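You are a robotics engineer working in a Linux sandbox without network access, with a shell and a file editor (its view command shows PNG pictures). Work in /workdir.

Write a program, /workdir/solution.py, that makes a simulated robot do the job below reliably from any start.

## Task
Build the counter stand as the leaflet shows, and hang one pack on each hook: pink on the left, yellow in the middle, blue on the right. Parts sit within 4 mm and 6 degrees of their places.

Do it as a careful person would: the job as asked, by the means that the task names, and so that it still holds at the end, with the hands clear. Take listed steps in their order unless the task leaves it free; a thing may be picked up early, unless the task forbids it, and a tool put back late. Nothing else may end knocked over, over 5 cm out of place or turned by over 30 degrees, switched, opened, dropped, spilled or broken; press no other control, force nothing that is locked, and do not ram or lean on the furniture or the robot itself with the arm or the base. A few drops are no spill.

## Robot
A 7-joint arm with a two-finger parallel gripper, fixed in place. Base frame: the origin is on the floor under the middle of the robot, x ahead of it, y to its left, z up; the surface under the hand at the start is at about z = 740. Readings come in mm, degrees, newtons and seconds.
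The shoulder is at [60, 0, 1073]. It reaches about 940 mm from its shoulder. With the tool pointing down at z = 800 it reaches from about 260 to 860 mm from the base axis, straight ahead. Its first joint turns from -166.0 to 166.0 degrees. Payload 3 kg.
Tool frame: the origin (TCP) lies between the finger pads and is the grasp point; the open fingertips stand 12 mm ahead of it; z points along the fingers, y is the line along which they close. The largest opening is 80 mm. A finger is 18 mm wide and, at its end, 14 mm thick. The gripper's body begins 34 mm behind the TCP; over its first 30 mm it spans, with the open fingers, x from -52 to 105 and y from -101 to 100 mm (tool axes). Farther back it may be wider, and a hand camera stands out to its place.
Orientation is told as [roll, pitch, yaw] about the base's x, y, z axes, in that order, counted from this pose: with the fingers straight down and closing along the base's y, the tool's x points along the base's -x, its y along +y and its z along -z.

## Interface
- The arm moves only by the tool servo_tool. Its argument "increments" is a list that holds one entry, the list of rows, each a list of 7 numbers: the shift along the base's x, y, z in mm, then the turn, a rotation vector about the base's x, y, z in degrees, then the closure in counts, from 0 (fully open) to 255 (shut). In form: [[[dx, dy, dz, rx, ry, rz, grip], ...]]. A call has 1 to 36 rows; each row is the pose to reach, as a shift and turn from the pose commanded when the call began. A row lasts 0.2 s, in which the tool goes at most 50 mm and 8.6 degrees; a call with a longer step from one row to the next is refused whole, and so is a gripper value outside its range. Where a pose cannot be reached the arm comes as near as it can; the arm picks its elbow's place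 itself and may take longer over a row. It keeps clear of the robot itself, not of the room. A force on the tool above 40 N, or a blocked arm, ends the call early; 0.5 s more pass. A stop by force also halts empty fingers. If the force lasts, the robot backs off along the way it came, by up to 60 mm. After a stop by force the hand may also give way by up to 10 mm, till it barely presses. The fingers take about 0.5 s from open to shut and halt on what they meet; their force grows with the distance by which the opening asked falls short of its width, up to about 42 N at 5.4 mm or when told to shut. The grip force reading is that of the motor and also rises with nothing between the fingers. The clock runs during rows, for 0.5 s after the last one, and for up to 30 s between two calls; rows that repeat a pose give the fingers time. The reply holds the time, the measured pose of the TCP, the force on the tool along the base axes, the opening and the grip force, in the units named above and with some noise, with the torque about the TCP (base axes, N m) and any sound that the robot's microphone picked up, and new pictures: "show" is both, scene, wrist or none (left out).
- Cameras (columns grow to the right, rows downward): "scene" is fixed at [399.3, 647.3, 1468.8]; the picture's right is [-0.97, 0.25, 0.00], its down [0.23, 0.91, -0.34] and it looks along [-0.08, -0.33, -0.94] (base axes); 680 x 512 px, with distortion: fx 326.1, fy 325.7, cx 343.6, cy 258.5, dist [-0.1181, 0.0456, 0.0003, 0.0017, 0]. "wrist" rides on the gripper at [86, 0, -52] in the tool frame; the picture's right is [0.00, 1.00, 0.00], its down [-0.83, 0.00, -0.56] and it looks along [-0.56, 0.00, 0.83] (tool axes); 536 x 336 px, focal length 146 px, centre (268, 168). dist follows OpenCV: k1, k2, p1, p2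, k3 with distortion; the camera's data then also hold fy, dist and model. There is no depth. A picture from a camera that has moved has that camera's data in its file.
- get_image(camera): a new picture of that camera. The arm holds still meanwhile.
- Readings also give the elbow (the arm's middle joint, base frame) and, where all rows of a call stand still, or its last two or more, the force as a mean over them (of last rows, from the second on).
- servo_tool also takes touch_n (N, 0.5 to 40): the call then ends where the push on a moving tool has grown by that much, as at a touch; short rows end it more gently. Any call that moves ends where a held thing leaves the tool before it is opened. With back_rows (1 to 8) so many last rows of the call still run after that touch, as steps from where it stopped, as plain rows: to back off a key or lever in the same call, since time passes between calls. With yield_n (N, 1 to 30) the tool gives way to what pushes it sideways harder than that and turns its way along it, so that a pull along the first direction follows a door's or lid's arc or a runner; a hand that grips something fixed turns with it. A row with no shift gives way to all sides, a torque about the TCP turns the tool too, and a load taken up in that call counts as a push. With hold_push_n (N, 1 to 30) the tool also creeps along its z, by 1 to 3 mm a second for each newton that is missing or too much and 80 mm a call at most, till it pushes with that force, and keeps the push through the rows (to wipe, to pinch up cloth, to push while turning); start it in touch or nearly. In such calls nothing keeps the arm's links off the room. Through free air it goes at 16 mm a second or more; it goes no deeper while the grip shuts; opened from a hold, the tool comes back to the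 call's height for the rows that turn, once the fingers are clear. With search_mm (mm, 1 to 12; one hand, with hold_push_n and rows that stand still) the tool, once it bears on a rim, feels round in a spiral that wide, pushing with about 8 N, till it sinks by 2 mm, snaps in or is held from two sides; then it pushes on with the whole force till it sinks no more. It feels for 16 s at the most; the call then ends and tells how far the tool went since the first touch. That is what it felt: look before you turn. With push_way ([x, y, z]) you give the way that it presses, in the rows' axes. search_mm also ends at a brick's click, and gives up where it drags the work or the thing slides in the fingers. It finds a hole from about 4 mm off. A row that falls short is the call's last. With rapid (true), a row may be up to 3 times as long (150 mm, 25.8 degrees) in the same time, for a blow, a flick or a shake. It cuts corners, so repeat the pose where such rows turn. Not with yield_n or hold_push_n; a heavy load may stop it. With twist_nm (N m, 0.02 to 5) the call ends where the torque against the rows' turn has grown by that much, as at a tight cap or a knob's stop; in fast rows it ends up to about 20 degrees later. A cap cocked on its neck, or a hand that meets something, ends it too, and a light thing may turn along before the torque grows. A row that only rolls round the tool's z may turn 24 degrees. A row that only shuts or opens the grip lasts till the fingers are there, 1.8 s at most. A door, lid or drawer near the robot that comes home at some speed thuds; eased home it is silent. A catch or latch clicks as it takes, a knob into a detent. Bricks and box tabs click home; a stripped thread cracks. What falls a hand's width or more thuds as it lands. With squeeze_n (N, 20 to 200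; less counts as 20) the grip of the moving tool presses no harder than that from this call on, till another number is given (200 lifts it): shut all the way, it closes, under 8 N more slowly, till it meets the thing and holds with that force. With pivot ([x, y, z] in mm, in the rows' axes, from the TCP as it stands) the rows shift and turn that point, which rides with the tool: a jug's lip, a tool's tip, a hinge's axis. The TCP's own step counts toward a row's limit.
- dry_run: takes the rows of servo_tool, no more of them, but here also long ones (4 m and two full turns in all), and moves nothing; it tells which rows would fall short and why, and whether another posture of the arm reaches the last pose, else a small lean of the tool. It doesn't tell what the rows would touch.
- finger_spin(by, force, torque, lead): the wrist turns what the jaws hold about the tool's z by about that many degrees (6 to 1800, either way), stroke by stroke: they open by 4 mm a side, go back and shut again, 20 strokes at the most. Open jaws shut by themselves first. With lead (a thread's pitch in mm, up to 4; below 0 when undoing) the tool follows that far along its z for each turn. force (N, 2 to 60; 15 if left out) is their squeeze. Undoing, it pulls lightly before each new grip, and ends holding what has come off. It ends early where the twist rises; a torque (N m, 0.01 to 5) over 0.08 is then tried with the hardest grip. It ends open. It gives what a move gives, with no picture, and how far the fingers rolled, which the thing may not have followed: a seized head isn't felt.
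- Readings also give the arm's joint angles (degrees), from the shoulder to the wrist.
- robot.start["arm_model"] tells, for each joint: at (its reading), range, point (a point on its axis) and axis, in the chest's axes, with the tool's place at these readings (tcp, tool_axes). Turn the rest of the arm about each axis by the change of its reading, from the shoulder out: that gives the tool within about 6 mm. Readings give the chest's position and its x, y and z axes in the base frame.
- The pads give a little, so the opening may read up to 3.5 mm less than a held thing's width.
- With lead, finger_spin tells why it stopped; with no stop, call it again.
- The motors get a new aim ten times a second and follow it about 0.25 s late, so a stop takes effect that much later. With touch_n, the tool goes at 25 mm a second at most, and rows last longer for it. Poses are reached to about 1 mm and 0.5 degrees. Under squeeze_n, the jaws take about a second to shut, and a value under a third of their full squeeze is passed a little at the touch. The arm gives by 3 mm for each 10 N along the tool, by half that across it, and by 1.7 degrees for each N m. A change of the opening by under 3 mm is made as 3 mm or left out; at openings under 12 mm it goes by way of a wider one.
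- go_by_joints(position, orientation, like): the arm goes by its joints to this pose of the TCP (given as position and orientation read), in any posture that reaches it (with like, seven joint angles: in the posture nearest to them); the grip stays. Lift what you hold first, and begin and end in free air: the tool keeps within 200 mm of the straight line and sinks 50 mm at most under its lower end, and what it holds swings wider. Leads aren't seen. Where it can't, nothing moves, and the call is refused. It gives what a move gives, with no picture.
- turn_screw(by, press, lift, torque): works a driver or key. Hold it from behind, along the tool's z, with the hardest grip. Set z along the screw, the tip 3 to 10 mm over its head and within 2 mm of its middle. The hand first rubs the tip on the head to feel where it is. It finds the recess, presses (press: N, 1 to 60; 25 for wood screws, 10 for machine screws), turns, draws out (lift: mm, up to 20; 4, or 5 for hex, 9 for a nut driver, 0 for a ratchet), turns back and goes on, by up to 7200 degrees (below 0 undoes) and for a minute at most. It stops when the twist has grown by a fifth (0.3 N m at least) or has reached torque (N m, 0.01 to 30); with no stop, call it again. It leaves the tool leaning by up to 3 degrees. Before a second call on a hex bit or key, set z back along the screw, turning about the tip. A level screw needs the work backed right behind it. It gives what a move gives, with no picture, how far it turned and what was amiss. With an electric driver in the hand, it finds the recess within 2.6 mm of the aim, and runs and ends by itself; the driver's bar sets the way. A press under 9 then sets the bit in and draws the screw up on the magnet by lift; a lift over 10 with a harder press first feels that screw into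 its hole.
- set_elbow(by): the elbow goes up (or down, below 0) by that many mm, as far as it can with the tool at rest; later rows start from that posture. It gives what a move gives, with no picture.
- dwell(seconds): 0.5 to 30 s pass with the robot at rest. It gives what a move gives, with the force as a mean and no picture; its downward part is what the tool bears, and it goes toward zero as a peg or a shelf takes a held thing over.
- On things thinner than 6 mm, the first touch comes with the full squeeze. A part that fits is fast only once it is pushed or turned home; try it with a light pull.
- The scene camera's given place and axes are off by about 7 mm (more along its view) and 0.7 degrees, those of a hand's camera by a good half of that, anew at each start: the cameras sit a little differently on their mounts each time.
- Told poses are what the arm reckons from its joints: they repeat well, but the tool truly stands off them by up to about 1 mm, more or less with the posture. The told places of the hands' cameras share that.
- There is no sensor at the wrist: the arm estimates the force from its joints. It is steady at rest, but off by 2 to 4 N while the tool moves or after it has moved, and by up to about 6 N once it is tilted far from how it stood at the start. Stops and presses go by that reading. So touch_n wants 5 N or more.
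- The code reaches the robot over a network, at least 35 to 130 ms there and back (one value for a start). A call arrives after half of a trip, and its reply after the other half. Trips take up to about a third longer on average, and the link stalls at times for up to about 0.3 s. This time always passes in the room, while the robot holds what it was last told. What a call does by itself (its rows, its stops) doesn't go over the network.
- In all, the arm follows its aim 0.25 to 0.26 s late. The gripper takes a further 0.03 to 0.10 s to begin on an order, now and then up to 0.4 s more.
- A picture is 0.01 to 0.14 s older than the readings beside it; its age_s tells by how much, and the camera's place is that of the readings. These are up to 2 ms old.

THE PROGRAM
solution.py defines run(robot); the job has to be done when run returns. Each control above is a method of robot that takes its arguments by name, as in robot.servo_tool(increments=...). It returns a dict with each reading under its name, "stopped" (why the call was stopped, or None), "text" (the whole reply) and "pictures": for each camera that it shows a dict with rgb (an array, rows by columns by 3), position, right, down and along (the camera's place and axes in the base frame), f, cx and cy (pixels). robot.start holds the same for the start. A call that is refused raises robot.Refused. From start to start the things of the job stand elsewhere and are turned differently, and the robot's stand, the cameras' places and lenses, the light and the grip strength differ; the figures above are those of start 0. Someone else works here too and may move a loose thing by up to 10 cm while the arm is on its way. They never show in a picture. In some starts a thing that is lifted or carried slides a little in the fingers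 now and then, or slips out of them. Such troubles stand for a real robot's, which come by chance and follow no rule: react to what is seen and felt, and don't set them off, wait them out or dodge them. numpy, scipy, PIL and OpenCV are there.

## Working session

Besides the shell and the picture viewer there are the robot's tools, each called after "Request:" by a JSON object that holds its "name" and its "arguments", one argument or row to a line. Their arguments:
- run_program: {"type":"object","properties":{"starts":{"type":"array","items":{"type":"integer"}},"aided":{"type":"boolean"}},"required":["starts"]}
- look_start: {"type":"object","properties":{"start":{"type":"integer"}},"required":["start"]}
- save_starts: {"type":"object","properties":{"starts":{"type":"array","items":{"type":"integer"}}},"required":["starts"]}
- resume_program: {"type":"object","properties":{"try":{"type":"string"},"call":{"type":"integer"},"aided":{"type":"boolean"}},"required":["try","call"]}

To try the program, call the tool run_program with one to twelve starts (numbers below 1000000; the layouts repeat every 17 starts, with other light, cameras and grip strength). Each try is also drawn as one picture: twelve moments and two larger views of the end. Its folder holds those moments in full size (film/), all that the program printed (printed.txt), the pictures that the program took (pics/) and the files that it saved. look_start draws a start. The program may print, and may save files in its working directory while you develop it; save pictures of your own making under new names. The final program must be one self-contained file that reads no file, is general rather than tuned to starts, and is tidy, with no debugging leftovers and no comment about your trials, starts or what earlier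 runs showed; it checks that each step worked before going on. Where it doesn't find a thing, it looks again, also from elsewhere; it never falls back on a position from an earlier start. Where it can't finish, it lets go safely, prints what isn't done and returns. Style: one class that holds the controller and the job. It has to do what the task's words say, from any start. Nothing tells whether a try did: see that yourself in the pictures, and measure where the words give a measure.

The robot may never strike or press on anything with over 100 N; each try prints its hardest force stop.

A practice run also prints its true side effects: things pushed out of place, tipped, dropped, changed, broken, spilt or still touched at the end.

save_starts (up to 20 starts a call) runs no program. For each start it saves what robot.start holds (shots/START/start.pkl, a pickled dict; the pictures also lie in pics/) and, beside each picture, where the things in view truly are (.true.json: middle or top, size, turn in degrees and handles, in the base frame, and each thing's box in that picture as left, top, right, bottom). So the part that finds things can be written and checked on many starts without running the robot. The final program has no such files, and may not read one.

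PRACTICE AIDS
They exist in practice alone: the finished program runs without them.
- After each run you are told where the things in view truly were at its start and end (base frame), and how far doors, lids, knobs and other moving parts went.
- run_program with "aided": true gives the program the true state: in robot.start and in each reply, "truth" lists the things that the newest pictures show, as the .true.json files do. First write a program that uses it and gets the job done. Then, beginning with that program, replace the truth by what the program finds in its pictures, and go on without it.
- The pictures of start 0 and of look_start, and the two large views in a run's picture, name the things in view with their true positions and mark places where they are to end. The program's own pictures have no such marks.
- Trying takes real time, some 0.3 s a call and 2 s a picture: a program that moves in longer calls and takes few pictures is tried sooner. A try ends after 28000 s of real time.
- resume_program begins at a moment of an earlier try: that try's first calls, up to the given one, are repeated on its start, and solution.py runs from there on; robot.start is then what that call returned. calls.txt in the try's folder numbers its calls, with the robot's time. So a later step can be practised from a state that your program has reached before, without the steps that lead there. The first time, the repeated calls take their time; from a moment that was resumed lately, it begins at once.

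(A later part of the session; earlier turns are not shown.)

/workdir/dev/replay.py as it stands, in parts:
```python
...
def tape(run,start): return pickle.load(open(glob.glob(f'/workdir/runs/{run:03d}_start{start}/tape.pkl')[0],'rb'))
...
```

```bash
cd /workdir/dev; cat mk.py log.py drop.py ev.sh ls.sh st.py py ed.py lib.py; ls -la ../runs/016_start*/ | head -100
```

```text
"""mk.py [dev]: concatenates the pieces into solution.py"""
import sys,glob
def source():
    order=['a_geometry','b_parts','b2_robot','b3_handling','c_vision','d_motion','e_job']
    return ''.join(open(f'/workdir/src/{n}.py').read() for n in order)
if __name__=='__main__':
    s=source()
    for a in sys.argv[1:]: s+='\n'+open(f'/workdir/dev/{a}.py').read()
    open('/workdir/solution.py','w').write(s); print(len(s.split('\n')),'lines')
# ---- development wrapper
import pickle, time, traceback, warnings
warnings.simplefilter('ignore')
np.set_printoptions(precision=1, suppress=True, linewidth=200)
LOG = []
MEASURE = True
def show(T): return np.r_[T[:3, 3], Rotation.from_matrix(T[:3, :3]).as_euler('xyz', degrees=True)]
def note(*a):
    LOG.append(' '.join(str(x) for x in a))
USUAL = ('clock', 'position', 'orientation', 'ft_force', 'ft_torque', 'opening', 'finger_force', 'joint angles', 'elbow', 'chest position', 'chest axes', 'mean force', "joints allow a turn about the tool's z of", 'stops so far')
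class Tape:
    def __init__(s, robot):
        s.robot, s.start, s.Refused, s.tape, s.b, s.pics = robot, robot.start, robot.Refused, [], None, 0
        s.keep('start', {}, robot.start)
    def keep(s, name, k, r):
        r = dict(r)
        if r.get('pictures'):
            r['pictures'] = {c: dict(p, rgb=cv2.imencode('.png', np.asarray(p['rgb']))[1].tobytes()) for c, p in r['pictures'].items()}
        s.tape.append((name, k, r))
    def __getattr__(s, name):
        def call(**k):
            r = getattr(s.robot, name)(**k); s.keep(name, k, r); n = len(s.tape) - 1
            if name == 'get_image':
                s.truth = r.get('truth', []); note('  #%d photo' % n); return r
            extra = [l[:150] for l in r['text'].split('\n') if l.split(':')[0] not in USUAL]
            T = inv(s.b.frame) @ s.b._tool_in_robot(r) @ DOWN
            note('  #%d %.0fs' % (n, r['clock']), name if name != 'servo_tool' else ('feel' if 'touch_n' in k else 'move'), show(T), 'F', r['ft_force'], 'op', r['opening'], 'q3 %.0f q4 %.0f q6 %.0f' % tuple(np.array(r['joint angles'])[[2, 3, 5]]), *extra)
            return r
        return call
class Logged(StandBuilder):
    def true(s, thing):
        c = transform(s.frame @ thing.pose, thing.shape.middle[None])[0]
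        T = sorted(getattr(s.robot, 'truth', []), key=lambda t: norm(t['centre'] - c))[:1]
        return ' '.join('| truth-est %s tilt %s' % ((t['centre'] - c) @ s.frame[:3, :3], t['tilt']) for t in T if norm(t['centre'] - c) < 60)
    def _survey(s):
        super()._survey()
        note('SURVEY frame', show(s.frame), 'eye', difference(np.eye(4), s.eye))
        for th in s.things[1:]:
            if th.name != 'holder': note('   ', th.name, '%.2f' % th.score, show(th.pose), '' if th.sure else 'UNSURE')
    def _measure(s, thing, views, *a, **k):
        before = thing.pose; r = super()._measure(thing, views, *a, **k)
        note('    fit', thing.name, '%.2f' % s._match(thing, views), show(thing.pose), 'moved', difference(before, thing.pose), s.true(thing)); return r
    def _gauge(s, view):
        before = s.grip; super()._gauge(view); d = difference(before, s.grip); m = transform(s.grip @ inv(before), np.zeros((1, 3)))[0]
        note('    gauge', s.held.name, '%.2f' % s._match(s.held, [view]), 'slide', m, d[3:], s.true(s.held), 'SLID' if norm(m) > 3.5 else '')
    def _doubt(s, thing):
        note('DOUBT', thing.name, show(thing.pose)); super()._doubt(thing)
    def _find_fallen(s, name, views, *a):
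        f = super()._find_fallen(name, views, *a)
        note('    search', name, len(views), *['%.2f %s %s' % (t.score, show(t.pose).round().astype(int).tolist(), s.true(t) if t is f[0] else '') for t in f[:2]]); return f
    def _locate(s, thing):
        note('LOCATE', thing.name, 'from call', len(s.robot.tape)); s.robot.states[len(s.robot.tape)] = snapshot(s)
        n = len(s.things); super()._locate(thing)
        note('FOUND' if len(s.things) == n else 'NOTFOUND', thing.name, '%.2f' % s.things[-1].score, show(s.things[-1].pose))
    def _choose(s, place):
        s.robot.states[len(s.robot.tape)] = snapshot(s); return super()._choose(place)
    def _take(s, o):
        T = o.thing.pose @ pose(rz=o.flip) @ o.grasp.pose
        note('TAKE', o.thing.name, show(o.thing.pose), 'tool', show(T @ DOWN), 'w', o.grasp.width, 'roll', o.roll, 'cost %.1f' % o.cost, 'sink' if o.grasp.sink else '', 'astray' if o.thing.astray else ''); return super()._take(o)
    def _put(s, place):
        note('PUT', place.name, show(s._goal(place))); return super()._put(place)
    def _set_down(s, stop):
        note('SETDOWN', s.held.name, show(stop)); return super()._set_down(stop)
    def _plan(s, goal):
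        c = super()._plan(goal)
        if c is None: note('NOWAY', show(s.tool @ DOWN), show(goal @ DOWN)); s.robot.states['noway%d' % len(s.robot.tape)] = dict(snapshot(s), goal=goal)
        return c
    def _inspect(s):
        super()._inspect(); h = s.places[-1].thing
        if h and s.inspected and MEASURE:
            t = new_thing('header', h.pose); vs = s._look_from(stations((-30, 150, 400, -10, 90), (-60, 0, 400, -10, 0), (-30, -150, 400, -10, -90), (0, 0, 410, 0, 90), (0, 0, 410, 0, -90)))
            keep = s.things; s.things = [x for x in keep if x is not h]; s._fit(t, vs, middle_of(t), (3, 3, 3, 1, 5, 1)); s.things = keep
            note('HEADER middle', show(middle_of(t)), len(vs), '%.2f' % s._match(t, vs))
    def _attempt(s, step):
        ok = super()._attempt(step)
        if not ok: note('MISHAP', s.mishap); s.robot.events.append('#%d %s' % (len(s.robot.tape) - 1, s.mishap))
        return ok
def snapshot(s):
    d = {k: getattr(s, k) for k in ('frame', 'eye', 'mount', 'white', 'table_tint', 'hand_rim', 'opening', 'grip', 'held_width')}
    index = lambda x: next((k for k, t in enumerate(s.things) if t is x), None)
    return dict(d, room=s.room.astype(np.uint8), things=[(t.name, t.pose.copy(), t.sure, t.astray, next((n for n in HOLDERS if HOLDERS[n] is t.shape), None)) for t in s.things],
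                placed=[index(p.thing) for p in s.places], held=index(s.held), snags=list(s.snags))
Builder = Logged
def run(robot):
    tape = Tape(robot); tape.states = {}; tape.events = []; b = Builder(tape); tape.b = b; t = time.time()
    try: b.build()
    except Exception:
        note(traceback.format_exc()); print(traceback.format_exc()[-300:])
        try: tape.get_image(camera='wrist'); tape.get_image(camera='scene')
        except Exception: pass
    note('real %.0f cpu %.0f' % (time.time() - t, time.process_time())); print(LOG[-1], 'calls', len(tape.tape), *tape.events[:8])
    open('log.txt', 'w').write('\n'.join(LOG) + '\n'); pickle.dump(tape.tape, open('tape.pkl', 'wb')); pickle.dump(tape.states, open('states.pkl', 'wb'))
# ---- development: lets parts fall, to practise finding them again
CHANCE, MOST, KINDS_DROPPED = 0.3, 4, None
class Dropper(Logged):
    dice, drops, due = None, 0, None
    def _take(s, o):
        if s.dice is None: s.dice = np.random.default_rng(int(np.asarray(s.robot.start['pictures']['scene']['rgb']).sum()) + int(time.time()))
        chance = CHANCE * (0.4 if o.thing.astray else 1) * (1.6 if o.thing.name in ('upright', 'header', 'strip', 'bar') else 0.7)
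        s.due = None
        if s.drops < MOST + 2 * (o.thing.name == 'header') and s.dice.random() < chance and (not KINDS_DROPPED or o.thing.name in KINDS_DROPPED):
            s.due = ('lift', s.dice.uniform(0.4, 0.9)) if s.dice.random() < 0.3 else ('way', s.dice.uniform(0.05, 0.95))
        return super()._take(o)
    def _servo(s, poses, **o):
        if s.held and s.due and len(poses) > 4 and (s.due[0] == 'lift') == ('touch_n' in o):
            k = int(len(poses) * s.due[1]); s.due = None; s.drops += 1; held, s.held = s.held, None
            steps = difference(s._tool_in_robot(s.reply), s.frame @ poses[[min(j, k) for j in range(min(k + 1, 34))]])
            wide = round(255 * (1 - min(s.held_width + 8, 80) / 80))
            s.reply = s.robot.servo_tool(increments=[[[*st, wide if j >= len(steps) - 1 else 255] for j, st in enumerate(steps.tolist())] + [[*steps[-1], wide]]])
            note('DROP', held.name, show(s.tool @ s.grip))
            s.reply = s.robot.servo_tool(increments=[[[0] * 6 + [wide]] * 2])
            s.held = held; return super()._servo(np.array([s.tool] * 3))
        return super()._servo(poses, **o)
Builder = Dropper
#!/bin/bash
# ev.sh RUN START : the events of a run, without the plain takes and puts
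grep -v '^  #\|^    fit\|^    gauge\|^    [a-z]* 0\.\|^SURVEY\|^DOUBT\|^PUT' /workdir/runs/$(printf %03d $1)_start$2/log.txt | grep -v '^TAKE.*[0-9]  *$' | sed 's/  */ /g; s/, /,/g; s/\.[0-9] / /g; s/\.[0-9]\]/]/g; s/\. / /g; s/\.\]/]/g; s/\[ /[/g; s/ \]/]/g; s/-0\b/0/g; s/\(w [0-9]*\)\.[0-9]*/\1/; s/truth-est/err/; s/ from call / #/' | cut -c1-${3:-130}
#!/bin/bash
# ls.sh RUN START FROM TO : log lines between two call numbers
awk -v a=$3 -v b=$4 '/^  #[0-9]+/{n=substr($1,2)+0} n>=a&&n<=b' /workdir/runs/$(printf %03d $1)_start$2/log.txt | sed 's/  */ /g; s/ q3.*q6 [-0-9]*//' | cut -c1-${5:-170}
"""state(run,start,call): builder restored at the latest snapshot; views(b,a,z): photos between calls"""
from gd import *
def state(run,start,call):
    S=pickle.load(open('/workdir/runs/%03d_start%d/states.pkl'%(run,start),'rb')); b=Off(tape(run,start))
    restore(b,S[max(k for k in S if isinstance(k,int) and k<=call)]); return b
def views(b,a,z): return [b.at(n) for n in b.photos if a<=n<=z]
def crops(b,vs,things,centre,half=70,k=3):
    out=[]
    for v in vs:
        im=draw(b,v,things,k,False) if things!='dark' else lib.big((b._colours(v)[things][...,None]*np.ones(3)*255).astype(np.uint8),k); u=(b._project(v,np.array(centre,float))[0]*k).astype(int); h=half*k
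        im=np.pad(im,((h,h),(h,h),(0,0))); u=np.clip(u,0,[im.shape[1]-2*h-1,im.shape[0]-2*h-1]) if b._project(v,np.array(centre,float))[1] else np.zeros(2,int)
        out.append(im[u[1]:u[1]+2*h,u[0]:u[0]+2*h][::-1,::-1])
    return out
#!/bin/bash
# runs a script from stdin with the dev modules importable
cd /workdir/dev; OMP_NUM_THREADS=1 exec python3 - "$@"
def edit(p,*pairs):
    p='/workdir/src/'+p+'.py' if '/' not in p else p; s=open(p).read()
    for a,b in pairs:
        assert s.count(a)==1,(p,a,s.count(a))
        s=s.replace(a,b)
    open(p,'w').write(s)
import pickle, json, cv2, numpy as np
def load_start(i): return pickle.load(open(f'/workdir/shots/{i}/start.pkl','rb'))
def load_pic(path):
    c=json.load(open(path.replace('.png','.json')))
    c={k:(np.array(v,float) if isinstance(v,list) else v) for k,v in c.items()}
    c['rgb']=cv2.imread(path)[:,:,::-1].copy()
    return c
def K(c): return np.array([[c['f'],0,c['cx']],[0,c.get('fy',c['f']),c['cy']],[0,0,1.]])
def Rc(c): return np.array([c['right'],c['down'],c['along']],float)
def proj(c,P):
    P=np.asarray(P,float); q=(P-c['position'])@Rc(c).T
    x=q[...,0]/q[...,2]; y=q[...,1]/q[...,2]
    if 'dist' in c:
        k1,k2,p1,p2,k3=c['dist']; r2=x*x+y*y; g=1+k1*r2+k2*r2*r2+k3*r2**3
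        x,y=x*g+2*p1*x*y+p2*(r2+2*x*x), y*g+p1*(r2+2*y*y)+2*p2*x*y
    return np.stack([c['f']*x+c['cx'],c.get('fy',c['f'])*y+c['cy']],-1)
def ray(c,uv):
    uv=np.asarray(uv,float).reshape(-1,1,2)
    n=cv2.undistortPoints(uv,K(c),np.array(c.get('dist',np.zeros(5)),float)).reshape(-1,2)
    d=np.c_[n,np.ones(len(n))]@Rc(c)
    return d/np.linalg.norm(d,axis=1,keepdims=True)
def onz(c,uv,z):
    d=ray(c,uv); return c['position']+d*((z-c['position'][2])/d[:,2])[:,None]
def onplane(c,uv,axis,v):
    d=ray(c,uv); return c['position']+d*((v-c['position'][axis])/d[:,axis])[:,None]
def tri(obs):
    A=np.zeros((3,3));b=np.zeros(3)
    for c,uv in obs:
        d=ray(c,uv)[0];M=np.eye(3)-np.outer(d,d);A+=M;b+=M@c['position']
    return np.linalg.solve(A,b)
def ortho(c,o,ex,ey,w,h,s=1.0,interp=cv2.INTER_CUBIC):
    u,v=np.meshgrid(np.arange(int(w*s))/s,np.arange(int(h*s))/s)
    P=np.asarray(o,float)+u[...,None]*np.asarray(ex,float)+v[...,None]*np.asarray(ey,float)
    uv=proj(c,P).astype(np.float32)
    return cv2.remap(c['rgb'],uv[...,0],uv[...,1],interp)
def save(name,im): cv2.imwrite('/workdir/v/'+name+'.png',np.ascontiguousarray(im[:,:,::-1]))
def big(im,k): return cv2.resize(im,None,fx=k,fy=k,interpolation=cv2.INTER_CUBIC)
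def grid(ims,n):
    ims=list(ims)
    while len(ims)%n: ims.append(np.zeros_like(ims[0]))
    return np.vstack([np.hstack(ims[i:i+n]) for i in range(0,len(ims),n)])
def shot(run,n):
    import glob
    d=glob.glob(f'/workdir/runs/{run:03d}_*')[0]
    return pickle.load(open(f'{d}/shot{n:03d}.pkl','rb'))
def W(run,n): return shot(run,n)['pictures']['wrist']
def bright(im,g=0.7): return (255*np.clip(im/200.,0,1)**g).astype(np.uint8)
def lab(im,t):
    im=np.ascontiguousarray(im); cv2.putText(im,str(t),(5,22),0,0.8,(255,255,0),2); return im
def crop(c,x,y,w,h,k,flip=True):
    im=c['rgb'][::-1,::-1] if flip else c['rgb']
    im=np.pad(im,((200,200),(200,200),(0,0)))
    return big(bright(im[y+200:y+h+200,x+200:x+w+200]),k)
def survey(i):
    import glob
    return pickle.load(open(glob.glob(f'/workdir/runs/*_start{i}/survey.pkl')[0],'rb'))
SURV=[0,1,2,3,4,5,6,7,8,9,10,12,13,14,15,16]
../runs/016_start0/:
total 70216
drwxr-xr-x  4 agent agent     4096 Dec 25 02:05 .
drwxr-xr-x 68 agent agent     4096 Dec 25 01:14 ..
-rw-r--r--  1 agent agent    18723 Jan  1  1970 calls.txt
drwxr-xr-x  2 agent agent     4096 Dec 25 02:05 film
-rw-r--r--  1 agent agent  1489549 Jan  1  1970 film.png
-rw-r--r--  1 agent agent    90973 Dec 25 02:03 log.txt
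drwxr-xr-x  2 agent agent    20480 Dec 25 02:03 pics
-rw-r--r--  1 agent agent      367 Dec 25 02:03 printed.txt
-rw-r--r--  1 agent agent    97529 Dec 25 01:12 solution.py
-rw-r--r--  1 agent agent   664832 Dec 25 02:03 states.pkl
-rw-r--r--  1 agent agent 69490475 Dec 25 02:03 tape.pkl

../runs/016_start1/:
total 148
drwxr-xr-x  4 agent agent  4096 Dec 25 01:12 .
drwxr-xr-x 68 agent agent  4096 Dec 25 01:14 ..
drwxr-xr-x  2 agent agent 28672 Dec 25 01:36 .link
drwxr-xr-x  2 agent agent 12288 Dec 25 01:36 pics
-rw-r--r--  1 agent agent     0 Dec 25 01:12 printed.txt
-rw-r--r--  1 agent agent 97529 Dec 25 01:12 solution.py

../runs/016_start10/:
total 1512
drwxr-xr-x  4 agent agent    4096 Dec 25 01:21 .
drwxr-xr-x 68 agent agent    4096 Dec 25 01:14 ..
-rw-r--r--  1 agent agent    2271 Jan  1  1970 calls.txt
drwxr-xr-x  2 agent agent    4096 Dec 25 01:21 film
-rw-r--r--  1 agent agent 1429214 Jan  1  1970 film.png
drwxr-xr-x  2 agent agent    4096 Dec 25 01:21 pics
-rw-r--r--  1 agent agent       0 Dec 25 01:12 printed.txt
-rw-r--r--  1 agent agent   97529 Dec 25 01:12 solution.py

../runs/016_start11/:
total 136
drwxr-xr-x  4 agent agent  4096 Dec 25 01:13 .
drwxr-xr-x 68 agent agent  4096 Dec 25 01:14 ..
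drwxr-xr-x  2 agent agent 20480 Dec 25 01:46 .link
drwxr-xr-x  2 agent agent 12288 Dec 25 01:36 pics
-rw-r--r--  1 agent agent     0 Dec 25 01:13 printed.txt
-rw-r--r--  1 agent agent 97529 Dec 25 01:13 solution.py

../runs/016_start12/:
total 84164
drwxr-xr-x  4 agent agent     4096 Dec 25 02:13 .
drwxr-xr-x 68 agent agent     4096 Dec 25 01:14 ..
-rw-r--r--  1 agent agent    21171 Jan  1  1970 calls.txt
drwxr-xr-x  2 agent agent     4096 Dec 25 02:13 film
-rw-r--r--  1 agent agent  1473434 Jan  1  1970 film.png
-rw-r--r--  1 agent agent    98835 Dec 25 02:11 log.txt
drwxr-xr-x  2 agent agent    28672 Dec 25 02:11 pics
-rw-r--r--  1 agent agent      355 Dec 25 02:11 printed.txt
-rw-r--r--  1 agent agent    97529 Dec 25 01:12 solution.py
-rw-r--r--  1 agent agent   743575 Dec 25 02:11 states.pkl
-rw-r--r--  1 agent agent 83686547 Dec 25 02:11 tape.pkl

../runs/016_start15/:
total 230360
drwxr-xr-x  4 agent agent      4096 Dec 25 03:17 .
drwxr-xr-x 68 agent agent      4096 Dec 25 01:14 ..
-rw-r--r--  1 agent agent     56478 Jan  1  1970 calls.txt
drwxr-xr-x  2 agent agent      4096 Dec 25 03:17 film
-rw-r--r--  1 agent agent   1404358 Jan  1  1970 film.png
-rw-r--r--  1 agent agent    236871 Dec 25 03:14 log.txt
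drwxr-xr-x  2 agent agent     69632 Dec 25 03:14 pics
-rw-r--r--  1 agent agent       725 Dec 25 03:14 printed.txt
-rw-r--r--  1 agent agent     97529 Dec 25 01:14 solution.py
-rw-r--r--  1 agent agent    920531 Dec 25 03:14 states.pkl
-rw-r--r--  1 agent agent 233075953 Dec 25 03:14 tape.pkl

../runs/016_start16/:
total 1344
drwxr-xr-x  4 agent agent    4096 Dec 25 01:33 .
drwxr-xr-x 68 agent agent    4096 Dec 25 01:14 ..
-rw-r--r--  1 agent agent    7059 Jan  1  1970 calls.txt
drwxr-xr-x  2 agent agent    4096 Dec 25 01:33 film
-rw-r--r--  1 agent agent 1244492 Jan  1  1970 film.png
drwxr-xr-x  2 agent agent   12288 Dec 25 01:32 pics
-rw-r--r--  1 agent agent       0 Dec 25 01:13 printed.txt
-rw-r--r--  1 agent agent   97529 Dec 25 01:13 solution.py

../runs/016_start2/:
total 140
drwxr-xr-x  4 agent agent  4096 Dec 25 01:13 .
drwxr-xr-x 68 agent agent  4096 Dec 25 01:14 ..
drwxr-xr-x  2 agent agent 20480 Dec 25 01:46 .link
drwxr-xr-x  2 agent agent 12288 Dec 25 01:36 pics
-rw-r--r--  1 agent agent     0 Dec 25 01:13 printed.txt
-rw-r--r--  1 agent agent 97529 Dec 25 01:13 solution.py

../runs/016_start3/:
total 40680
drwxr-xr-x  4 agent agent     4096 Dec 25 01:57 .
drwxr-xr-x 68 agent agent     4096 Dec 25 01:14 ..
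-rw-r--r--  1 agent agent    12217 Jan  1  1970 calls.txt
drwxr-xr-x  2 agent agent     4096 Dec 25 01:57 film
-rw-r--r--  1 agent agent  1376576 Jan  1  1970 film.png
-rw-r--r--  1 agent agent    65479 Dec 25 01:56 log.txt
drwxr-xr-x  2 agent agent    12288 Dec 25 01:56 pics
```

```bash
cd /workdir; grep -H "HEADER middle" runs/016_start*/log.txt; for s in 0 12; do echo == $s; dev/ev.sh 16 $s 120 | head -90; done
```

```text
runs/016_start12/log.txt:HEADER middle [ -4.   -0.  304.1   0.1  -1.2   0.1] 5 0.74
runs/016_start3/log.txt:HEADER middle [ -3.1  -1.1 303.1   0.3   0.6   0.3] 5 0.59
runs/016_start5/log.txt:HEADER middle [ -3.6   0.  303.4   0.2  -1.    0. ] 5 0.79
== 0
LOCATE header #26
 search header 3 0.91 [-75,385,6,0,0,-90] 0.29 [-18,346,154,-141,11,-104] 
 search header 4 0.97 [-75,385,8,0,0,-90] 0.29 [22,335,87,-31,2,71] 
FOUND header 0.97 [-74 384 7 0 0 -90]
DROP strip [-143 0 85 0 0 0]
MISHAP the strip slipped out of the fingers
LOCATE strip #87
 search strip 3 0.85 [-166,-2,0,0,0,0] 0.19 [-10,-19,185,-86,44,14] 
 search strip 4 0.90 [-166,-2,0,0,0,0] 0.42 [-175,16,22,173,-80,7] 
FOUND strip 0.90 [-165 -2 0 0 0 0]
TAKE strip [-165 -2 0 0 0 0] tool [-165 -32 31 0 0 90] w 3 roll 0 cost 0 astray
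DROP strip [-99 0 65 0 0 0]
MISHAP the strip slipped out of the fingers
LOCATE strip #120
 search strip 3 0.94 [-152,3,0,0,-82,179] 0.59 [-125,3,27,180,13,-1] 
 search strip 4 0.95 [-151,3,1,2,87,1] 0.44 [-136,-6,17,-178,73,-178] 
FOUND strip 0.95 [-151 2 0 1 86 1]
MISHAP no strip can be taken
LOCATE strip #146
 search strip 3 1.12 [-151,3,0,-2,87,-3] 0.41 [-134,-5,21,-165,86,-164] 
 search strip 4 1.12 [-151,3,0,2,87,2] 0.42 [-134,-11,19,174,71,172] 
FOUND strip 1.12 [-151 2 0 2 86 1]
MISHAP no strip can be taken
LOCATE strip #171
 search strip 3 1.12 [-151,3,0,-3,87,-3] 0.49 [-128,1,29,180,4,179] 
 search strip 4 1.13 [-151,3,0,1,86,0] 0.46 [-135,-6,18,180,70,179] 
FOUND strip 1.13 [-151 3 0 0 86 0]
MISHAP no strip can be taken
LOCATE strip #197
 search strip 3 1.12 [-151,3,0,-3,87,-4] 0.53 [-128,0,29,-179,11,179] 
 search strip 4 1.13 [-151,3,0,1,86,0] 0.42 [-135,4,18,180,77,179] 
FOUND strip 1.13 [-151 2 0 1 86 0]
DROP bar [-135 235 232 0 -2 89]
MISHAP the bar slipped out of the fingers
LOCATE bar #237
 search bar 3 0.85 [-128,250,14,157,-88,112] | err [0 0 0] tilt 90 0.33 [-117,286,127,-89,53,16] 
 search bar 4 0.79 [-128,250,13,29,-88,-121] | err [0 0 0] tilt 90 0.32 [-158,294,74,-28,0,103] 
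FOUND bar 0.79 [-127 250 12 29 -88 -121]
SETDOWN bar [-180 10 0 0 0 180]
LOCATE bar #275
 search bar 3 0.93 [-181,10,-1,0,0,-180] | err [0 0 0] tilt 0 0.28 [-225,-60,147,-123,0,33] 
 search bar 4 0.90 [-180,11,-1,0,0,-180] | err [0 0 0] tilt 0 0.15 [-12,0,228,0,0,0] 
FOUND bar 0.90 [-180 10 0 0 0 -179]
LOCATE bar #289
 search bar 3 0.99 [-126,250,13,137,-89,132] | err [0 0 0] tilt 90 0.31 [-168,316,138,-30,0,-106] 
 search bar 4 0.95 [-127,250,13,30,-88,-120] | err [0 0 0] tilt 90 0.28 [-111,287,93,-89,-62,-12] 
FOUND bar 0.95 [-126 249 12 29 -88 -120]
TAKE bar [-180 10 0 0 0 0] tool [-180 -11 23 0 0 -89] w 8 roll 0 cost 3 astray
TAKE bar [-126 249 12 -29 88 60] tool [-168 260 24 1 21 0] w 22 roll 0 cost 8 astray
MISHAP the fingers met something on their way to the bar
LOCATE bar #444
 search bar 3 0.99 [-127,250,13,-97,89,-7] | err [0 0 0] tilt 90 0.32 [-96,316,121,-107,-49,-138] 
 search bar 4 0.96 [-127,250,12,-27,88,62] | err [0 0 0] tilt 90 0.25 [-83,237,108,-90,-55,10] 
FOUND bar 0.96 [-126 249 12 -27 88 62]
TAKE bar [-126 249 12 -27 88 62] tool [-168 260 24 -1 -21 -179] w 21 roll 0 cost 9 astray
MISHAP the fingers met something on their way to the bar
LOCATE bar #481
 search bar 3 0.99 [-126,250,13,-84,89,6] | err [0 0 0] tilt 90 0.33 [-106,320,126,-88,-60,-168] 
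 search bar 4 0.94 [-127,250,12,-22,88,68] | err [0 0 0] tilt 90 0.33 [-101,290,73,-25,0,-101] 
FOUND bar 0.94 [-126 250 12 -21 87 68]
TAKE bar [-126 250 12 -21 87 68] tool [-86 260 25 -3 45 177] w 21 roll 0 cost 10 astray
TAKE header [-74 384 7 0 0 -90] tool [-74 384 63 0 0 0] w 3 roll 0 cost 0 astray
DROP header [-2 0 320 0 2 0]
MISHAP the header slipped out of the fingers
LOCATE header #643
 search header 3 0.32 [-60,89,250,91,46,94] | err [-17 -7 -6] tilt 7 0.26 [-57,90,249,-92,39,-96] 
 search header 4 0.74 [-1,51,139,-57,-3,-171] | err [-18 -23 -40] tilt 4 0.58 [0,95,137,-72,0,-167] 
 search header 4 0.68 [-1,51,140,-56,-3,-171] | err [-18 -23 -41] tilt 4 0.37 [-28,2,168,-101,-31,-66] 
FOUND header 0.68 [-1 51 139 -56 -2 -171]
TAKE header [-1 51 139 56 2 8] tool [4 58 270 2 -11 98] w 2 roll 0 cost 16 astray
NOWAY [4 58 321 2 -11 98] [0 112 387 3 44 92]
NOWAY [4 58 321 2 -11 98] [-150 0 400 0 0 0]
MISHAP there is no free way
SETDOWN header [-210 10 0 0 0 0]
NOWAY [4 58 321 2 -11 98] [-210 122 106 0 45 90]
NOWAY [4 58 321 2 -11 98] [-150 0 400 0 0 0]
MISHAP there is no free way
SETDOWN header [-215 37 123 56 2 9]
NOWAY [4 58 321 2 -11 98] [-210 45 294 2 -11 98]
NOWAY [4 58 321 2 -11 98] [-150 0 400 0 0 0]
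MISHAP there is no free way
LOCATE header #689
 search header 3 0.70 [-2,50,138,57,3,9] | err [-17 -22 -40] tilt 4 0.28 [-22,83,168,-70,3,-114] 
 search header 4 0.79 [-1,50,139,56,3,9] | err [-18 -22 -40] tilt 4 0.33 [27,58,248,-82,-44,15] 
FOUND header 0.79 [-1 50 138 56 2 9]
TAKE header [-1 50 138 56 2 9] tool [4 58 268 3 -11 98] w 2 roll 0 cost 17 astray
MISHAP the header slipped out of the fingers
LOCATE header #722
 search header 3 0.83 [29,30,18,178,75,178] 0.55 [35,28,6,-1,-61,-179] 
 search header 4 0.98 [30,30,17,-179,78,-180] 0.32 [105,66,4,-149,90,30] 
== 12
SETDOWN bar [-210 10 0 0 0 0]
LOCATE bar #38
 search bar 3 0.89 [-211,11,-1,0,3,0] | err [0 0 0] tilt 0 0.29 [-262,-68,141,-90,-36,-60] 
 search bar 4 0.92 [-210,11,-1,0,-1,0] | err [0 0 0] tilt 0
FOUND bar 0.92 [-209 10 -1 0 0 0]
DROP upright [15 8 73 1 1 -2]
MISHAP the upright slipped out of the fingers
LOCATE upright #71
 search upright 3 0.67 [20,6,20,-86,0,-3] | err [-1 0 1] tilt 87 0.31 [191,-247,223,-174,-85,57] 
 search upright 4 0.66 [19,6,23,-87,0,-3] | err [-1 0 0] tilt 87 0.28 [-40,-37,111,57,37,160] 
FOUND upright 0.66 [19 6 22 -86 0 -2]
TAKE upright [19 6 22 -86 0 -2] tool [27 172 38 0 3 -92] w 15 roll 0 cost 7 astray
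DROP strip [-79 311 59 0 2 88]
MISHAP the strip slipped out of the fingers
LOCATE strip #134
 search strip 3 0.93 [-77,296,10,0,67,90] | err [1 -27 1] tilt 0 0.53 [-78,304,3,-1,25,85] 
 search strip 4 0.92 [-77,297,9,0,-64,-90] | err [1 -27 1] tilt 0 0.55 [-75,311,42,-179,-22,89] 
FOUND strip 0.92 [-76 296 8 0 -64 -90]
MISHAP no strip can be taken
LOCATE strip #162
 search strip 3 1.13 [-77,329,23,180,-68,-90] | err [1 -27 1] tilt 0 0.15 [-107,323,224,-106,-8,-121] 
 search strip 4 1.10 [-77,297,9,0,-64,-90] | err [0 -27 1] tilt 0 0.51 [-77,329,7,-4,-37,94] 
FOUND strip 1.10 [-76 296 8 0 -64 -90]
MISHAP no strip can be taken
LOCATE strip #189
 search strip 3 1.13 [-77,329,23,-180,-68,-90] | err [1 -27 1] tilt 0 0.33 [-104,314,6,-13,82,-104] 
 search strip 4 1.10 [-77,297,9,0,-64,-90] | err [0 -27 1] tilt 0 0.51 [-76,306,33,-178,25,-89] 
FOUND strip 1.10 [-76 296 9 0 -64 -90]
MISHAP no strip can be taken
LOCATE strip #215
 search strip 3 1.12 [-77,329,23,180,-68,-90] | err [1 -27 1] tilt 0 0.24 [-104,311,8,0,-57,89] 
 search strip 4 1.10 [-77,297,9,0,-64,-90] | err [0 -27 1] tilt 0 0.54 [-73,311,42,-177,-21,88] 
FOUND strip 1.10 [-76 296 8 0 -64 -89]
TAKE bar [-209 10 -1 0 0 0] tool [-210 -11 23 0 0 -89] w 8 roll 0 cost 2 astray
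DROP hook [-114 -230 285 0 -2 0]
MISHAP the hook slipped out of the fingers
LOCATE hook #308
 search hook 3 0.65 [-80,-187,8,-89,3,148] | err [0 0 0] tilt 90 0.01 [-11,-1,123,-4,2,0] 
 search hook 4 0.67 [-79,-187,9,-90,2,148] | err [0 0 0] tilt 90 0.20 [-144,-201,116,-163,-20,-47] 
FOUND hook 0.67 [-78 -186 9 -90 1 147]
DROP hook [-49 -384 168 0 -2 0]
MISHAP the hook slipped out of the fingers
LOCATE hook #340
 search hook 3 0.51 [-51,-348,7,89,88,158] | err [-26 9 -25] tilt 90 0.35 [-291,-289,51,165,-11,136] 
 search hook 4 0.48 [-51,-348,8,-150,89,-81] | err [-25 8 -26] tilt 90 0.32 [-183,-361,115,-104,14,118] 
 search hook 4 0.46 [-136,-319,48,124,21,28] | err [25 11 -3] tilt 0 0.32 [-159,-342,77,-158,-51,-131] 
 search hook 4 0.59 [-48,-349,8,-92,0,-18] | err [-3 2 0] tilt 90 0.33 [-296,-379,72,155,-40,-100] 
 search hook 4 0.74 [-51,-348,8,-91,0,-19] | err [0 0 0] tilt 90 0.38 [-122,-261,133,-166,-54,14] 
FOUND hook 0.74 [-51 -347 8 -90 0 -18]
SETDOWN hook [-210 10 17 0 0 120]
LOCATE hook #493
 search hook 3 0.88 [-211,10,16,-1,-1,120] | err [0 0 1] tilt 0 0.71 [-77,-187,6,-91,4,147] 
 search hook 4 0.95 [-210,10,16,0,0,120] | err [0 0 0] tilt 0 0.59 [-86,-172,15,-72,-12,92] 
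FOUND hook 0.95 [-210 9 16 0 0 120]
LOCATE hook #510
 search hook 3 0.72 [-79,-187,8,-88,3,147] | err [0 0 0] tilt 90 0.24 [-292,-85,65,40,26,-32] 
 search hook 4 0.83 [-79,-187,9,-90,2,148] | err [0 0 0] tilt 90 0.46 [-54,-97,59,-23,47,45] 
FOUND hook 0.83 [-78 -187 9 -90 2 147]
TAKE hook [-210 9 16 0 0 120] tool [-210 9 30 0 23 -149] w 15 roll 0 cost 2 astray
MISHAP no hook can be taken
LOCATE hook #550
 search hook 3 0.74 [-52,-347,8,-89,-1,-18] | err [0 0 0] tilt 90 0.61 [-79,-187,8,-91,1,148] 
 search hook 4 0.90 [-51,-348,9,-89,0,-19] | err [0 0 0] tilt 90 0.45 [-77,-193,19,-131,44,101] 
FOUND hook 0.90 [-51 -347 8 -88 0 -19]
LOCATE hook #568
 search hook 3 0.68 [-79,-187,9,-88,2,148] | err [0 0 0] tilt 90 0.35 [-305,-32,62,45,22,154] 
 search hook 4 0.76 [-79,-187,9,-90,2,148] | err [0 0 0] tilt 90 0.39 [-213,-179,85,159,-74,-29] 
FOUND hook 0.76 [-78 -187 9 -90 2 147]
MISHAP no hook can be taken
LOCATE hook #591
 search hook 3 0.71 [-52,-348,8,-89,0,-19] | err [0 0 0] tilt 90 0.65 [-79,-187,8,-92,1,147] 
 search hook 4 0.90 [-51,-348,9,-88,0,-19] | err [0 0 0] tilt 90 0.50 [-79,-202,23,169,-26,179] 
FOUND hook 0.90 [-51 -347 8 -88 0 -18]
LOCATE hook #610
 search hook 3 0.70 [-79,-187,9,-88,3,147] | err [0 0 0] tilt 90 0.38 [-281,-76,94,152,-66,113] 
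 search hook 4 0.77 [-79,-187,9,-91,2,147] | err [0 0 0] tilt 90 0.44 [-290,-399,24,-109,13,-180] 
FOUND hook 0.77 [-78 -186 9 -90 2 147]
MISHAP no hook can be taken
LOCATE hook #634
 search hook 3 0.75 [-51,-348,8,-89,0,-19] | err [0 0 0] tilt 90 0.63 [-79,-187,9,-85,3,147] 
 search hook 4 0.89 [-51,-348,8,-89,0,-19] | err [0 0 0] tilt 90 0.41 [-168,-244,80,-169,-1,178] 
FOUND hook 0.89 [-51 -347 8 -89 0 -18]
LOCATE hook #652
 search hook 3 0.70 [-79,-187,9,-89,3,147] | err [0 0 0] tilt 90 0.36 [-304,-84,44,-125,37,-173] 
 search hook 4 0.78 [-79,-187,9,-91,2,147] | err [0 0 0] tilt 90 0.36 [-158,-250,126,52,-32,77] 
FOUND hook 0.78 [-78 -186 9 -90 2 147]
MISHAP no hook can be taken
LOCATE hook #675
 search hook 3 0.75 [-51,-348,8,-89,0,-19] | err [0 0 0] tilt 90 0.63 [-78,-187,8,-92,1,147] 
 search hook 4 0.89 [-51,-348,8,-89,0,-19] | err [0 0 0] tilt 90 0.62 [-79,-187,8,-92,3,146] 
```

```bash
cd /workdir; for s in 4 10 16; do echo == $s; tail -4 runs/016_start$s/calls.txt | cut -c1-200; done; dmesg 2>/dev/null | tail -5; cat /sys/fs/cgroup/memory.events 2>/dev/null; cat /sys/fs/cgroup/memory.peak /sys/fs/cgroup/memory.max 2>/dev/null; df -h /workdir | tail -1
```

```text
== 4
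140 332.1 s set_elbow
141 332.3 s get_image
142 334.5 s servo_tool
143 334.8 s get_image
== 10
105 244.3 s servo_tool
106 244.4 s get_image
107 247.1 s servo_tool
108 247.1 s get_image
== 16
317 754.5 s get_image
318 757.2 s servo_tool
319 758.6 s set_elbow
320 758.8 s get_image
/dev/vda        252G  7.2G   75G   9% /
```

```bash
cd /workdir; cat dev/gd.py dev/srch.py dev/stray.py dev/fake.py | cut -c1-220; dev/py <<'E'
import pickle,numpy as np
t=pickle.load(open('/workdir/runs/016_start3/tape.pkl','rb'))
L=[r for n,k,r in t if r.get('truth')]
print(len(L))
seen={}
for r in L[-8:]:
    for x in r['truth']: seen[x.get('name')]=x
for k,x in seen.items(): print(k,{a:b for a,b in x.items() if a not in('name','box','boxes')})
E
```

```text
"""data set of first gauges: (builder, view, thing, nominal grip, true slide)"""
from off import *
def nums(s): return [float(x) for x in re.findall(r'-?\d+\.?\d*',s)]
def restore(b,st):
    for k in ('frame','eye','mount','white','table_tint','hand_rim','opening','grip','held_width'): setattr(b,k,st[k])
    b.room=st['room'].astype(float); b.things=[]; b.snags=list(st['snags'])
    for name,P,sure,astray,holder in st['things']:
        th=new_thing(name,P.copy(),body=HOLDERS[holder] if holder else None); th.sure,th.astray=sure,astray; b.things.append(th)
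    for p,i in zip(b.places,st['placed']): p.thing=None if i is None else b.things[i]
    b.held=None if st['held'] is None else b.things[st['held']]
def samples(run,start):
    d='/workdir/runs/%03d_start%d/'%(run,start); t=tape(run,start); S=pickle.load(open(d+'states.pkl','rb')); L=open(d+'log.txt').read().split('\n')
    n=0; cur=None
    for i,l in enumerate(L):
        m=re.match(r'  #(\d+)',l)
        if m: n=int(m.group(1))
        if l.startswith('TAKE'): cur=dict(name=l.split()[1],fit=None,close=None,key=max(k for k in S if isinstance(k,int) and k<=n+1) if n>30 else min(k for k in S if isinstance(k,int)),astray='astray' in l)
        elif cur and l.startswith('    fit') and cur['fit'] is None: cur['fit']=pose(*nums(l[l.index('['):l.index(']')]))
        elif cur and m and cur['close'] is None and t[n][0]=='servo_tool' and t[n][1]['increments'][0][-1][6]==255: cur['close']=n
        elif cur and l.startswith('MISHAP'): cur=None
        elif cur and l.startswith('    gauge'):
            b=Off(t); restore(b,S[cur['key']]); b.reply=t[cur['close']][2]; T=b.tool
            G=inv(T)@cur['fit']; yaxis=G[:3,:3].T[:,1]; k=np.abs(yaxis).argmax(); a=G[:3,k]*np.sign(yaxis[k])
            G=from_twist(np.r_[0,0,0,np.degrees(np.cross(a,(0,1,0)))])@G
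            th=min((x for x in b.things if x.name==cur['name']),key=lambda x:norm(middle_of(x)[:3,3]-(cur['fit']@shifts(x.shape.middle))[:3,3]))
            c0=np.zeros(3) if k==0 or cur['name']!='x' else 0
            G[1,3]-=transform(G,np.array([[0,0,th.shape.middle[2]]]))[0,1]
            slide=None; tr0=t[cur['close']][2].get('truth')
            if tr0 and cur['name'] not in('strip','header'):
                c=(b.frame@cur['fit']@shifts(th.shape.middle))[:3,3]; p0=min((x['centre'] for x in tr0),key=lambda p:norm(p-c)); R0=b._tool_in_robot(b.reply)
            v=b.at(n); b.held=th; b.grip=G; th.pose=b.tool@G
            if tr0 and cur['name'] not in('strip','header'):
                e=transform(b._tool_in_robot(b.reply)@inv(R0),np.array([p0]))[0]; p1=min((x['centre'] for x in t[n][2]['truth']),key=lambda p:norm(p-e)); slide=e[2]-p1[2]
            if not cur['astray']: yield b,v,th,slide,n
            cur=None
if __name__=='__main__':
    out=[]
    for a in sys.argv[1:]:
        run,start=map(int,a.split(':'))
        for b,v,th,slide,n in samples(run,start):
            out.append(dict(id='%d:%d#%d'%(run,start,n),name=th.name,slide=slide,view=v,tool=b.tool,grip=b.grip,white=b.white,table_tint=b.table_tint))
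    pickle.dump(out,open('/tmp/gd.pkl','wb')); print(len(out)); print([(o['id'],o['name'],round(o['slide'],1)) for o in out if o['slide'] is not None and abs(o['slide'])>1.8])
"""re-runs every logged search of some runs offline"""
from st import *
import warnings; warnings.simplefilter('ignore')
def searches(run,start):
    L=open('/workdir/runs/%03d_start%d/log.txt'%(run,start)).read().split('\n'); ph=[]; key=None
    for l in L:
        m=re.match(r'  #(\d+) photo',l)
        if m: ph.append(int(m.group(1)))
        if l.startswith('LOCATE'): key=int(l.split()[-1])
        if l.startswith('    search'):
            w=l.split(); yield key,w[1],ph[-int(w[2]):],(nums(l[l.index(w[2]+' ')+2:].split('|')[0])[:7] if len(w)>3 else None)
def truth_of(b,n,th):
    c=transform(b.frame@th.pose,th.shape.middle[None])[0]
    T=sorted(b.t[n][2].get('truth',[]),key=lambda t:norm(t['centre']-c))[:1]
    return ' '.join('| err %s tilt %s'%((t['centre']-c)@b.frame[:3,:3],t['tilt']) for t in T if norm(t['centre']-c)<60)
if __name__=='__main__':
  only=[a for a in sys.argv[1:] if ':' not in a]
  for a in sys.argv[1:]:
    if ':' not in a: continue
    run,start=map(int,a.split(':')); prev=None
    for key,name,ph,old in searches(run,start):
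        if only and name not in only or len(ph)<4 and 'far' not in only: prev=old; continue
        b=state(run,start,key); vs=[b.at(n) for n in ph]; t=time.time()
        lost=next(x for x in b.things if not x.sure and x.name==name)
        f=b._find_fallen(name,vs,pose(*prev[1:]) if len(ph)==4 and prev else lost.pose,[b._goal(p) for p in b._open() if p.name==name]); prev=old
        print(a,ph[0],name,'old',old and '%.2f %s'%(old[0],[int(x) for x in old[1:]]),'new',*['%.2f %s %s'%(x.score,show(x.pose).round().astype(int).tolist(),truth_of(b,ph[-1],x)) for x in f[:1]],'2nd %.2f'%f[1].score if
from fake import *
import warnings; warnings.simplefilter('ignore')
REG={'upright':((-150,150),(-250,150)),'strip':((-200,0),(0,250)),'bar':((-200,50),(0,250)),'hook':((-220,50),(-400,100)),'header':((-220,60),(0,300)),'pink':((-250,-100),(-400,100))}
def case(name,seed):
    rng=np.random.default_rng(seed)
    i=int(rng.choice([0,1,3,4,7,10])); b=make(i); b._survey()
    idx=rng.choice([k for k,p in enumerate(b.places) if p.name==name])
    for p in b.places[:idx]:
        t=b._loose(p.name)[0]; t.pose=b._goal(p); p.thing=t
    t=b._loose(name)[0]
    while True:
        Q=QUARTER_TURNS[rng.integers(24)]; ext=np.ptp(transform(Q,t.shape.corners),axis=0)
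        if ext[2]>{'hook':40,'upright':30,'bar':21}.get(name,15): continue
        P=pose(*[rng.uniform(*r) for r in REG[name]],rz=rng.uniform(0,360))@Q@shifts(-t.shape.middle)
        for lev in (0,12.7):
            t.pose=pose(z=lev-transform(P,t.shape.corners)[:,2].min())@P
            pts=transform(t.pose,t.shape.points)
            hit=any(((np.abs(transform(inv(o.pose),pts)[:,None]-o.shape.centres)-o.shape.halves).max(2)<0).any() or ((np.abs(transform(inv(t.pose)@o.pose,o.shape.points)[:,None]-t.shape.centres)-t.shape.halves).max(2)<0)
            m=middle_of(t)[:3,3]; onbase=-109<m[0]<39 and abs(m[1])<164
            if not hit and onbase==(lev>0): break
        else: continue
        break
    t.astray=True; up=int(np.abs(t.pose[2,:3]).argmax())
    return b,t,idx,'%s:%d #%d L%d %s up %s%s'%(name,seed,idx,i,m.round().astype(int).tolist(),'-+'[int(t.pose[2,up]>0)],'xyz'[up])
if __name__=='__main__':
  for name in sys.argv[3:]:
    for seed in range(int(sys.argv[1]),int(sys.argv[2])):
        b,t,idx,desc=case(name,seed); t0=time.time()
        for _ in range(5):
            b._attempt(b._advance)
            if b.places[idx].thing or 'can be taken' in ' '.join(b.log): break
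        print('OK ' if b.places[idx].thing is t else 'BAD',desc,' '.join(x for x in b.log if x[0]!='L').replace('[there is no free way]','[NFW]').replace(', ',',')[:130],'%.0fs'%(time.time()-t0),flush=True)
"""kinematic stand-in for the robot, vision stubbed"""
import sys,time,pickle,os; sys.path.insert(0,'/workdir/dev')
from lib import survey,SURV
from mk import source
exec(source())
np.set_printoptions(precision=1,suppress=True,linewidth=170)
def show(T): return np.r_[T[:3,3],Rotation.from_matrix(T[:3,:3]).as_euler('xyz',degrees=True)]
class Fake:
    Refused=KeyError
    def __init__(s,i):
        s.d=survey(i); s.start=s.d['L'][0]; s.r=dict(s.start); s.rows=0; s.calls=0; s.pics=0; s.elb=0; s.maxq3=0
    def _set(s,q,T):
        b=s.b; P=b._chain(q[None])[1][0,3]; R=b.frame@T@DOWN
        s.r=dict(s.r); s.r.update({'joint angles':q.tolist(),'position':R[:3,3].tolist(),'orientation':Rotation.from_matrix(R[:3,:3]).as_euler('xyz',degrees=True).tolist(),'elbow':transform(b.frame,P[None])[0].tolist(),'
        return s.r
    def servo_tool(s,increments,**k):
        b=s.b; rows=np.array(increments[0]); s.rows+=len(rows)+2.5; s.calls+=1
        st=np.diff(np.vstack([np.zeros(7),rows]),axis=0); assert len(rows)<=36 and norm(st[:,:3],axis=1).max()<50,st
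        T=inv(b.frame)@moved(b._tool_in_robot(s.r),rows[:,:6]); path=interpolate([b.tool,*T],15,4)
        q,_,f=b._follow(path[None],np.array([s.r['joint angles']]))
        if f.min()<-3: b.log.append('FAULT%s'%q[0,f[0].argmin()].round())
        o=80*(1-rows[-1,6]/255)
        s.maxq3=max(s.maxq3,abs(q[0,:,2]).max())
        if b.held: o=b.held_width
        elif o==0: o=s.width
        s.r['opening']=o
        return s._set(q[0,-1],T[-1])
    def set_elbow(s,by):
        s.elb+=1; s.calls+=1; s.rows+=7; return s._set(s.b._posture(s.b.tool[None])[0],s.b.tool)
def truth(i):
    th=[]
    def add(n,p):
        th.append(new_thing(n,p))
        if n in HOLDERS: th.append(new_thing('holder',p,body=HOLDERS[n]))
    add('base',np.eye(4))
    for y in (-250,-330): add('upright',pose(65,y,8))
    for k in range(6): add('hook',pose(-10.5,-225-40*k,39.5,ry=-2))
    for x,cs in ((-189,('blue','pink','yellow')),(-131,('yellow','blue','pink'))):
        for k,c in enumerate(cs): add(c,pose(x,-240-80*k,8))
    for n,p in pickle.load(open('/workdir/dev/loose.pkl','rb'))[i]: add(n,p)
    return th
class B(StandBuilder):
    verbose=False
    def _survey(s):
        d=s.robot.d; s.frame=pose(*d['O'],rz=d['yaw']); s.things=truth(s.i); s.log=[]; s._view(s.robot.start)
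        bare=np.zeros(s.room.shape,np.uint8); bare[2:-8,6:-6]=1
        for P in [transform(t.pose,t.shape.corners) for t in s.things]+[box(-234,86,225,405,0,8),box(-200,-120,-440,-200,0,8),box(-30,90,-450,-200,0,8)]:
            cv2.fillConvexPoly(bare,cv2.convexHull(((P[:,:2]-TABLE[:,0])//10)[:,::-1].astype(np.int32)),0)
        s.room=10*cv2.distanceTransform(bare,cv2.DIST_L2,3)
        s._look_from(OVERVIEW[1:2])
    def _photo(s): s.robot.pics+=1
    def _measure(s,*a,**k): return True
    def _match(s,*a): return 1
    def _gauge(s,v): pass
    def _locate(s,t):
        n=len(s._look_at(middle_of(t)[:3,3],150+t.shape.size.max()/6,4)); t.sure=t.astray=True; s.log.append('L%d'%n)
    def _set_down(s,stop):
        t=s.held; s.log.append('->%s'%show(stop)[[0,1,2]].round().astype(int).tolist()); super()._set_down(stop); t.pose=stop
    def _attempt(s,step):
        ok=super()._attempt(step)
        if not ok: s.log.append('[%s]'%s.mishap)
        return ok
    def _take(s,o):
        name=o.thing.name; s.robot.width=o.grasp.width
        T=o.thing.pose@pose(rz=o.flip)@o.grasp.pose
        s.log.append('%s:%.0f'%(name[:2],o.cost)+('(t%.0f%s%s)'%(np.degrees(np.arccos(-T[2,2].clip(-1,1))),'r%d'%o.roll if o.roll else '','s' if o.grasp.sink else '') if o.thing.astray or o.roll or o.grasp.cost>6 else ''
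        super()._take(o)
    def _plan(s,goal):
        c=super()._plan(goal)
        if c is None: s.log.append('NOWAY%s%s'%(show(s.tool@DOWN).round(),show(goal@DOWN).round()) if s.verbose else 'NOWAY'); return c
        g=s._clearance([interpolate([s.tool,*c],8,3)],s.reply['joint angles'],max(s.opening,s.reply['opening']),CLUTTER,load=s.held)[0]
        if g.min()<min(g[0],g[-1],8)-1.5: s.log.append('!%.0f'%g.min())
        return c
def make(i):
    r=Fake(i); b=B(r); r.b=b; b.i=i; return b
if __name__=='__main__':
    for i in [int(a) for a in sys.argv[1:]] or SURV:
        b=make(i); r=b.robot; b.verbose=len(sys.argv)==2; t=time.time(); b.build()
        print(i,' '.join(b.log),'| rows %.0fs calls %d pics %d elbow %d q3 %.0f cpu %.0f'%(r.rows*.2,r.calls,r.pics,r.elb,r.maxq3,time.time()-t))
539
stand upright {'centre': [583.0, -190.0, 896.0], 'size': [20.0, 29.0, 285.0], 'yaw': -90.0, 'tilt': 1, 'foot_top_z': [754.0, 1039.0]}
notched bar {'centre': [576.0, -51.0, 980.0], 'size': [314.0, 16.0, 22.0], 'yaw': -90.0, 'tilt': 4, 'foot_top_z': [968.0, 992.0]}
display hook {'centre': [548.0, -135.0, 984.0], 'size': [18.0, 69.0, 37.0], 'yaw': -90.0, 'tilt': 7, 'foot_top_z': [962.0, 1007.0]}
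hair clip pack {'centre': [543.0, 35.0, 930.0], 'size': [64.0, 14.0, 92.0], 'yaw': -91.0, 'tilt': 1, 'foot_top_z': [884.0, 976.0]}
hair band pack {'centre': [546.0, -49.0, 808.0], 'size': [64.0, 14.0, 92.0], 'yaw': -90.0, 'tilt': 1, 'foot_top_z': [762.0, 854.0]}
hair pin pack {'centre': [546.0, -135.0, 930.0], 'size': [64.0, 14.0, 92.0], 'yaw': -90.0, 'tilt': 1, 'foot_top_z': [884.0, 977.0]}
```

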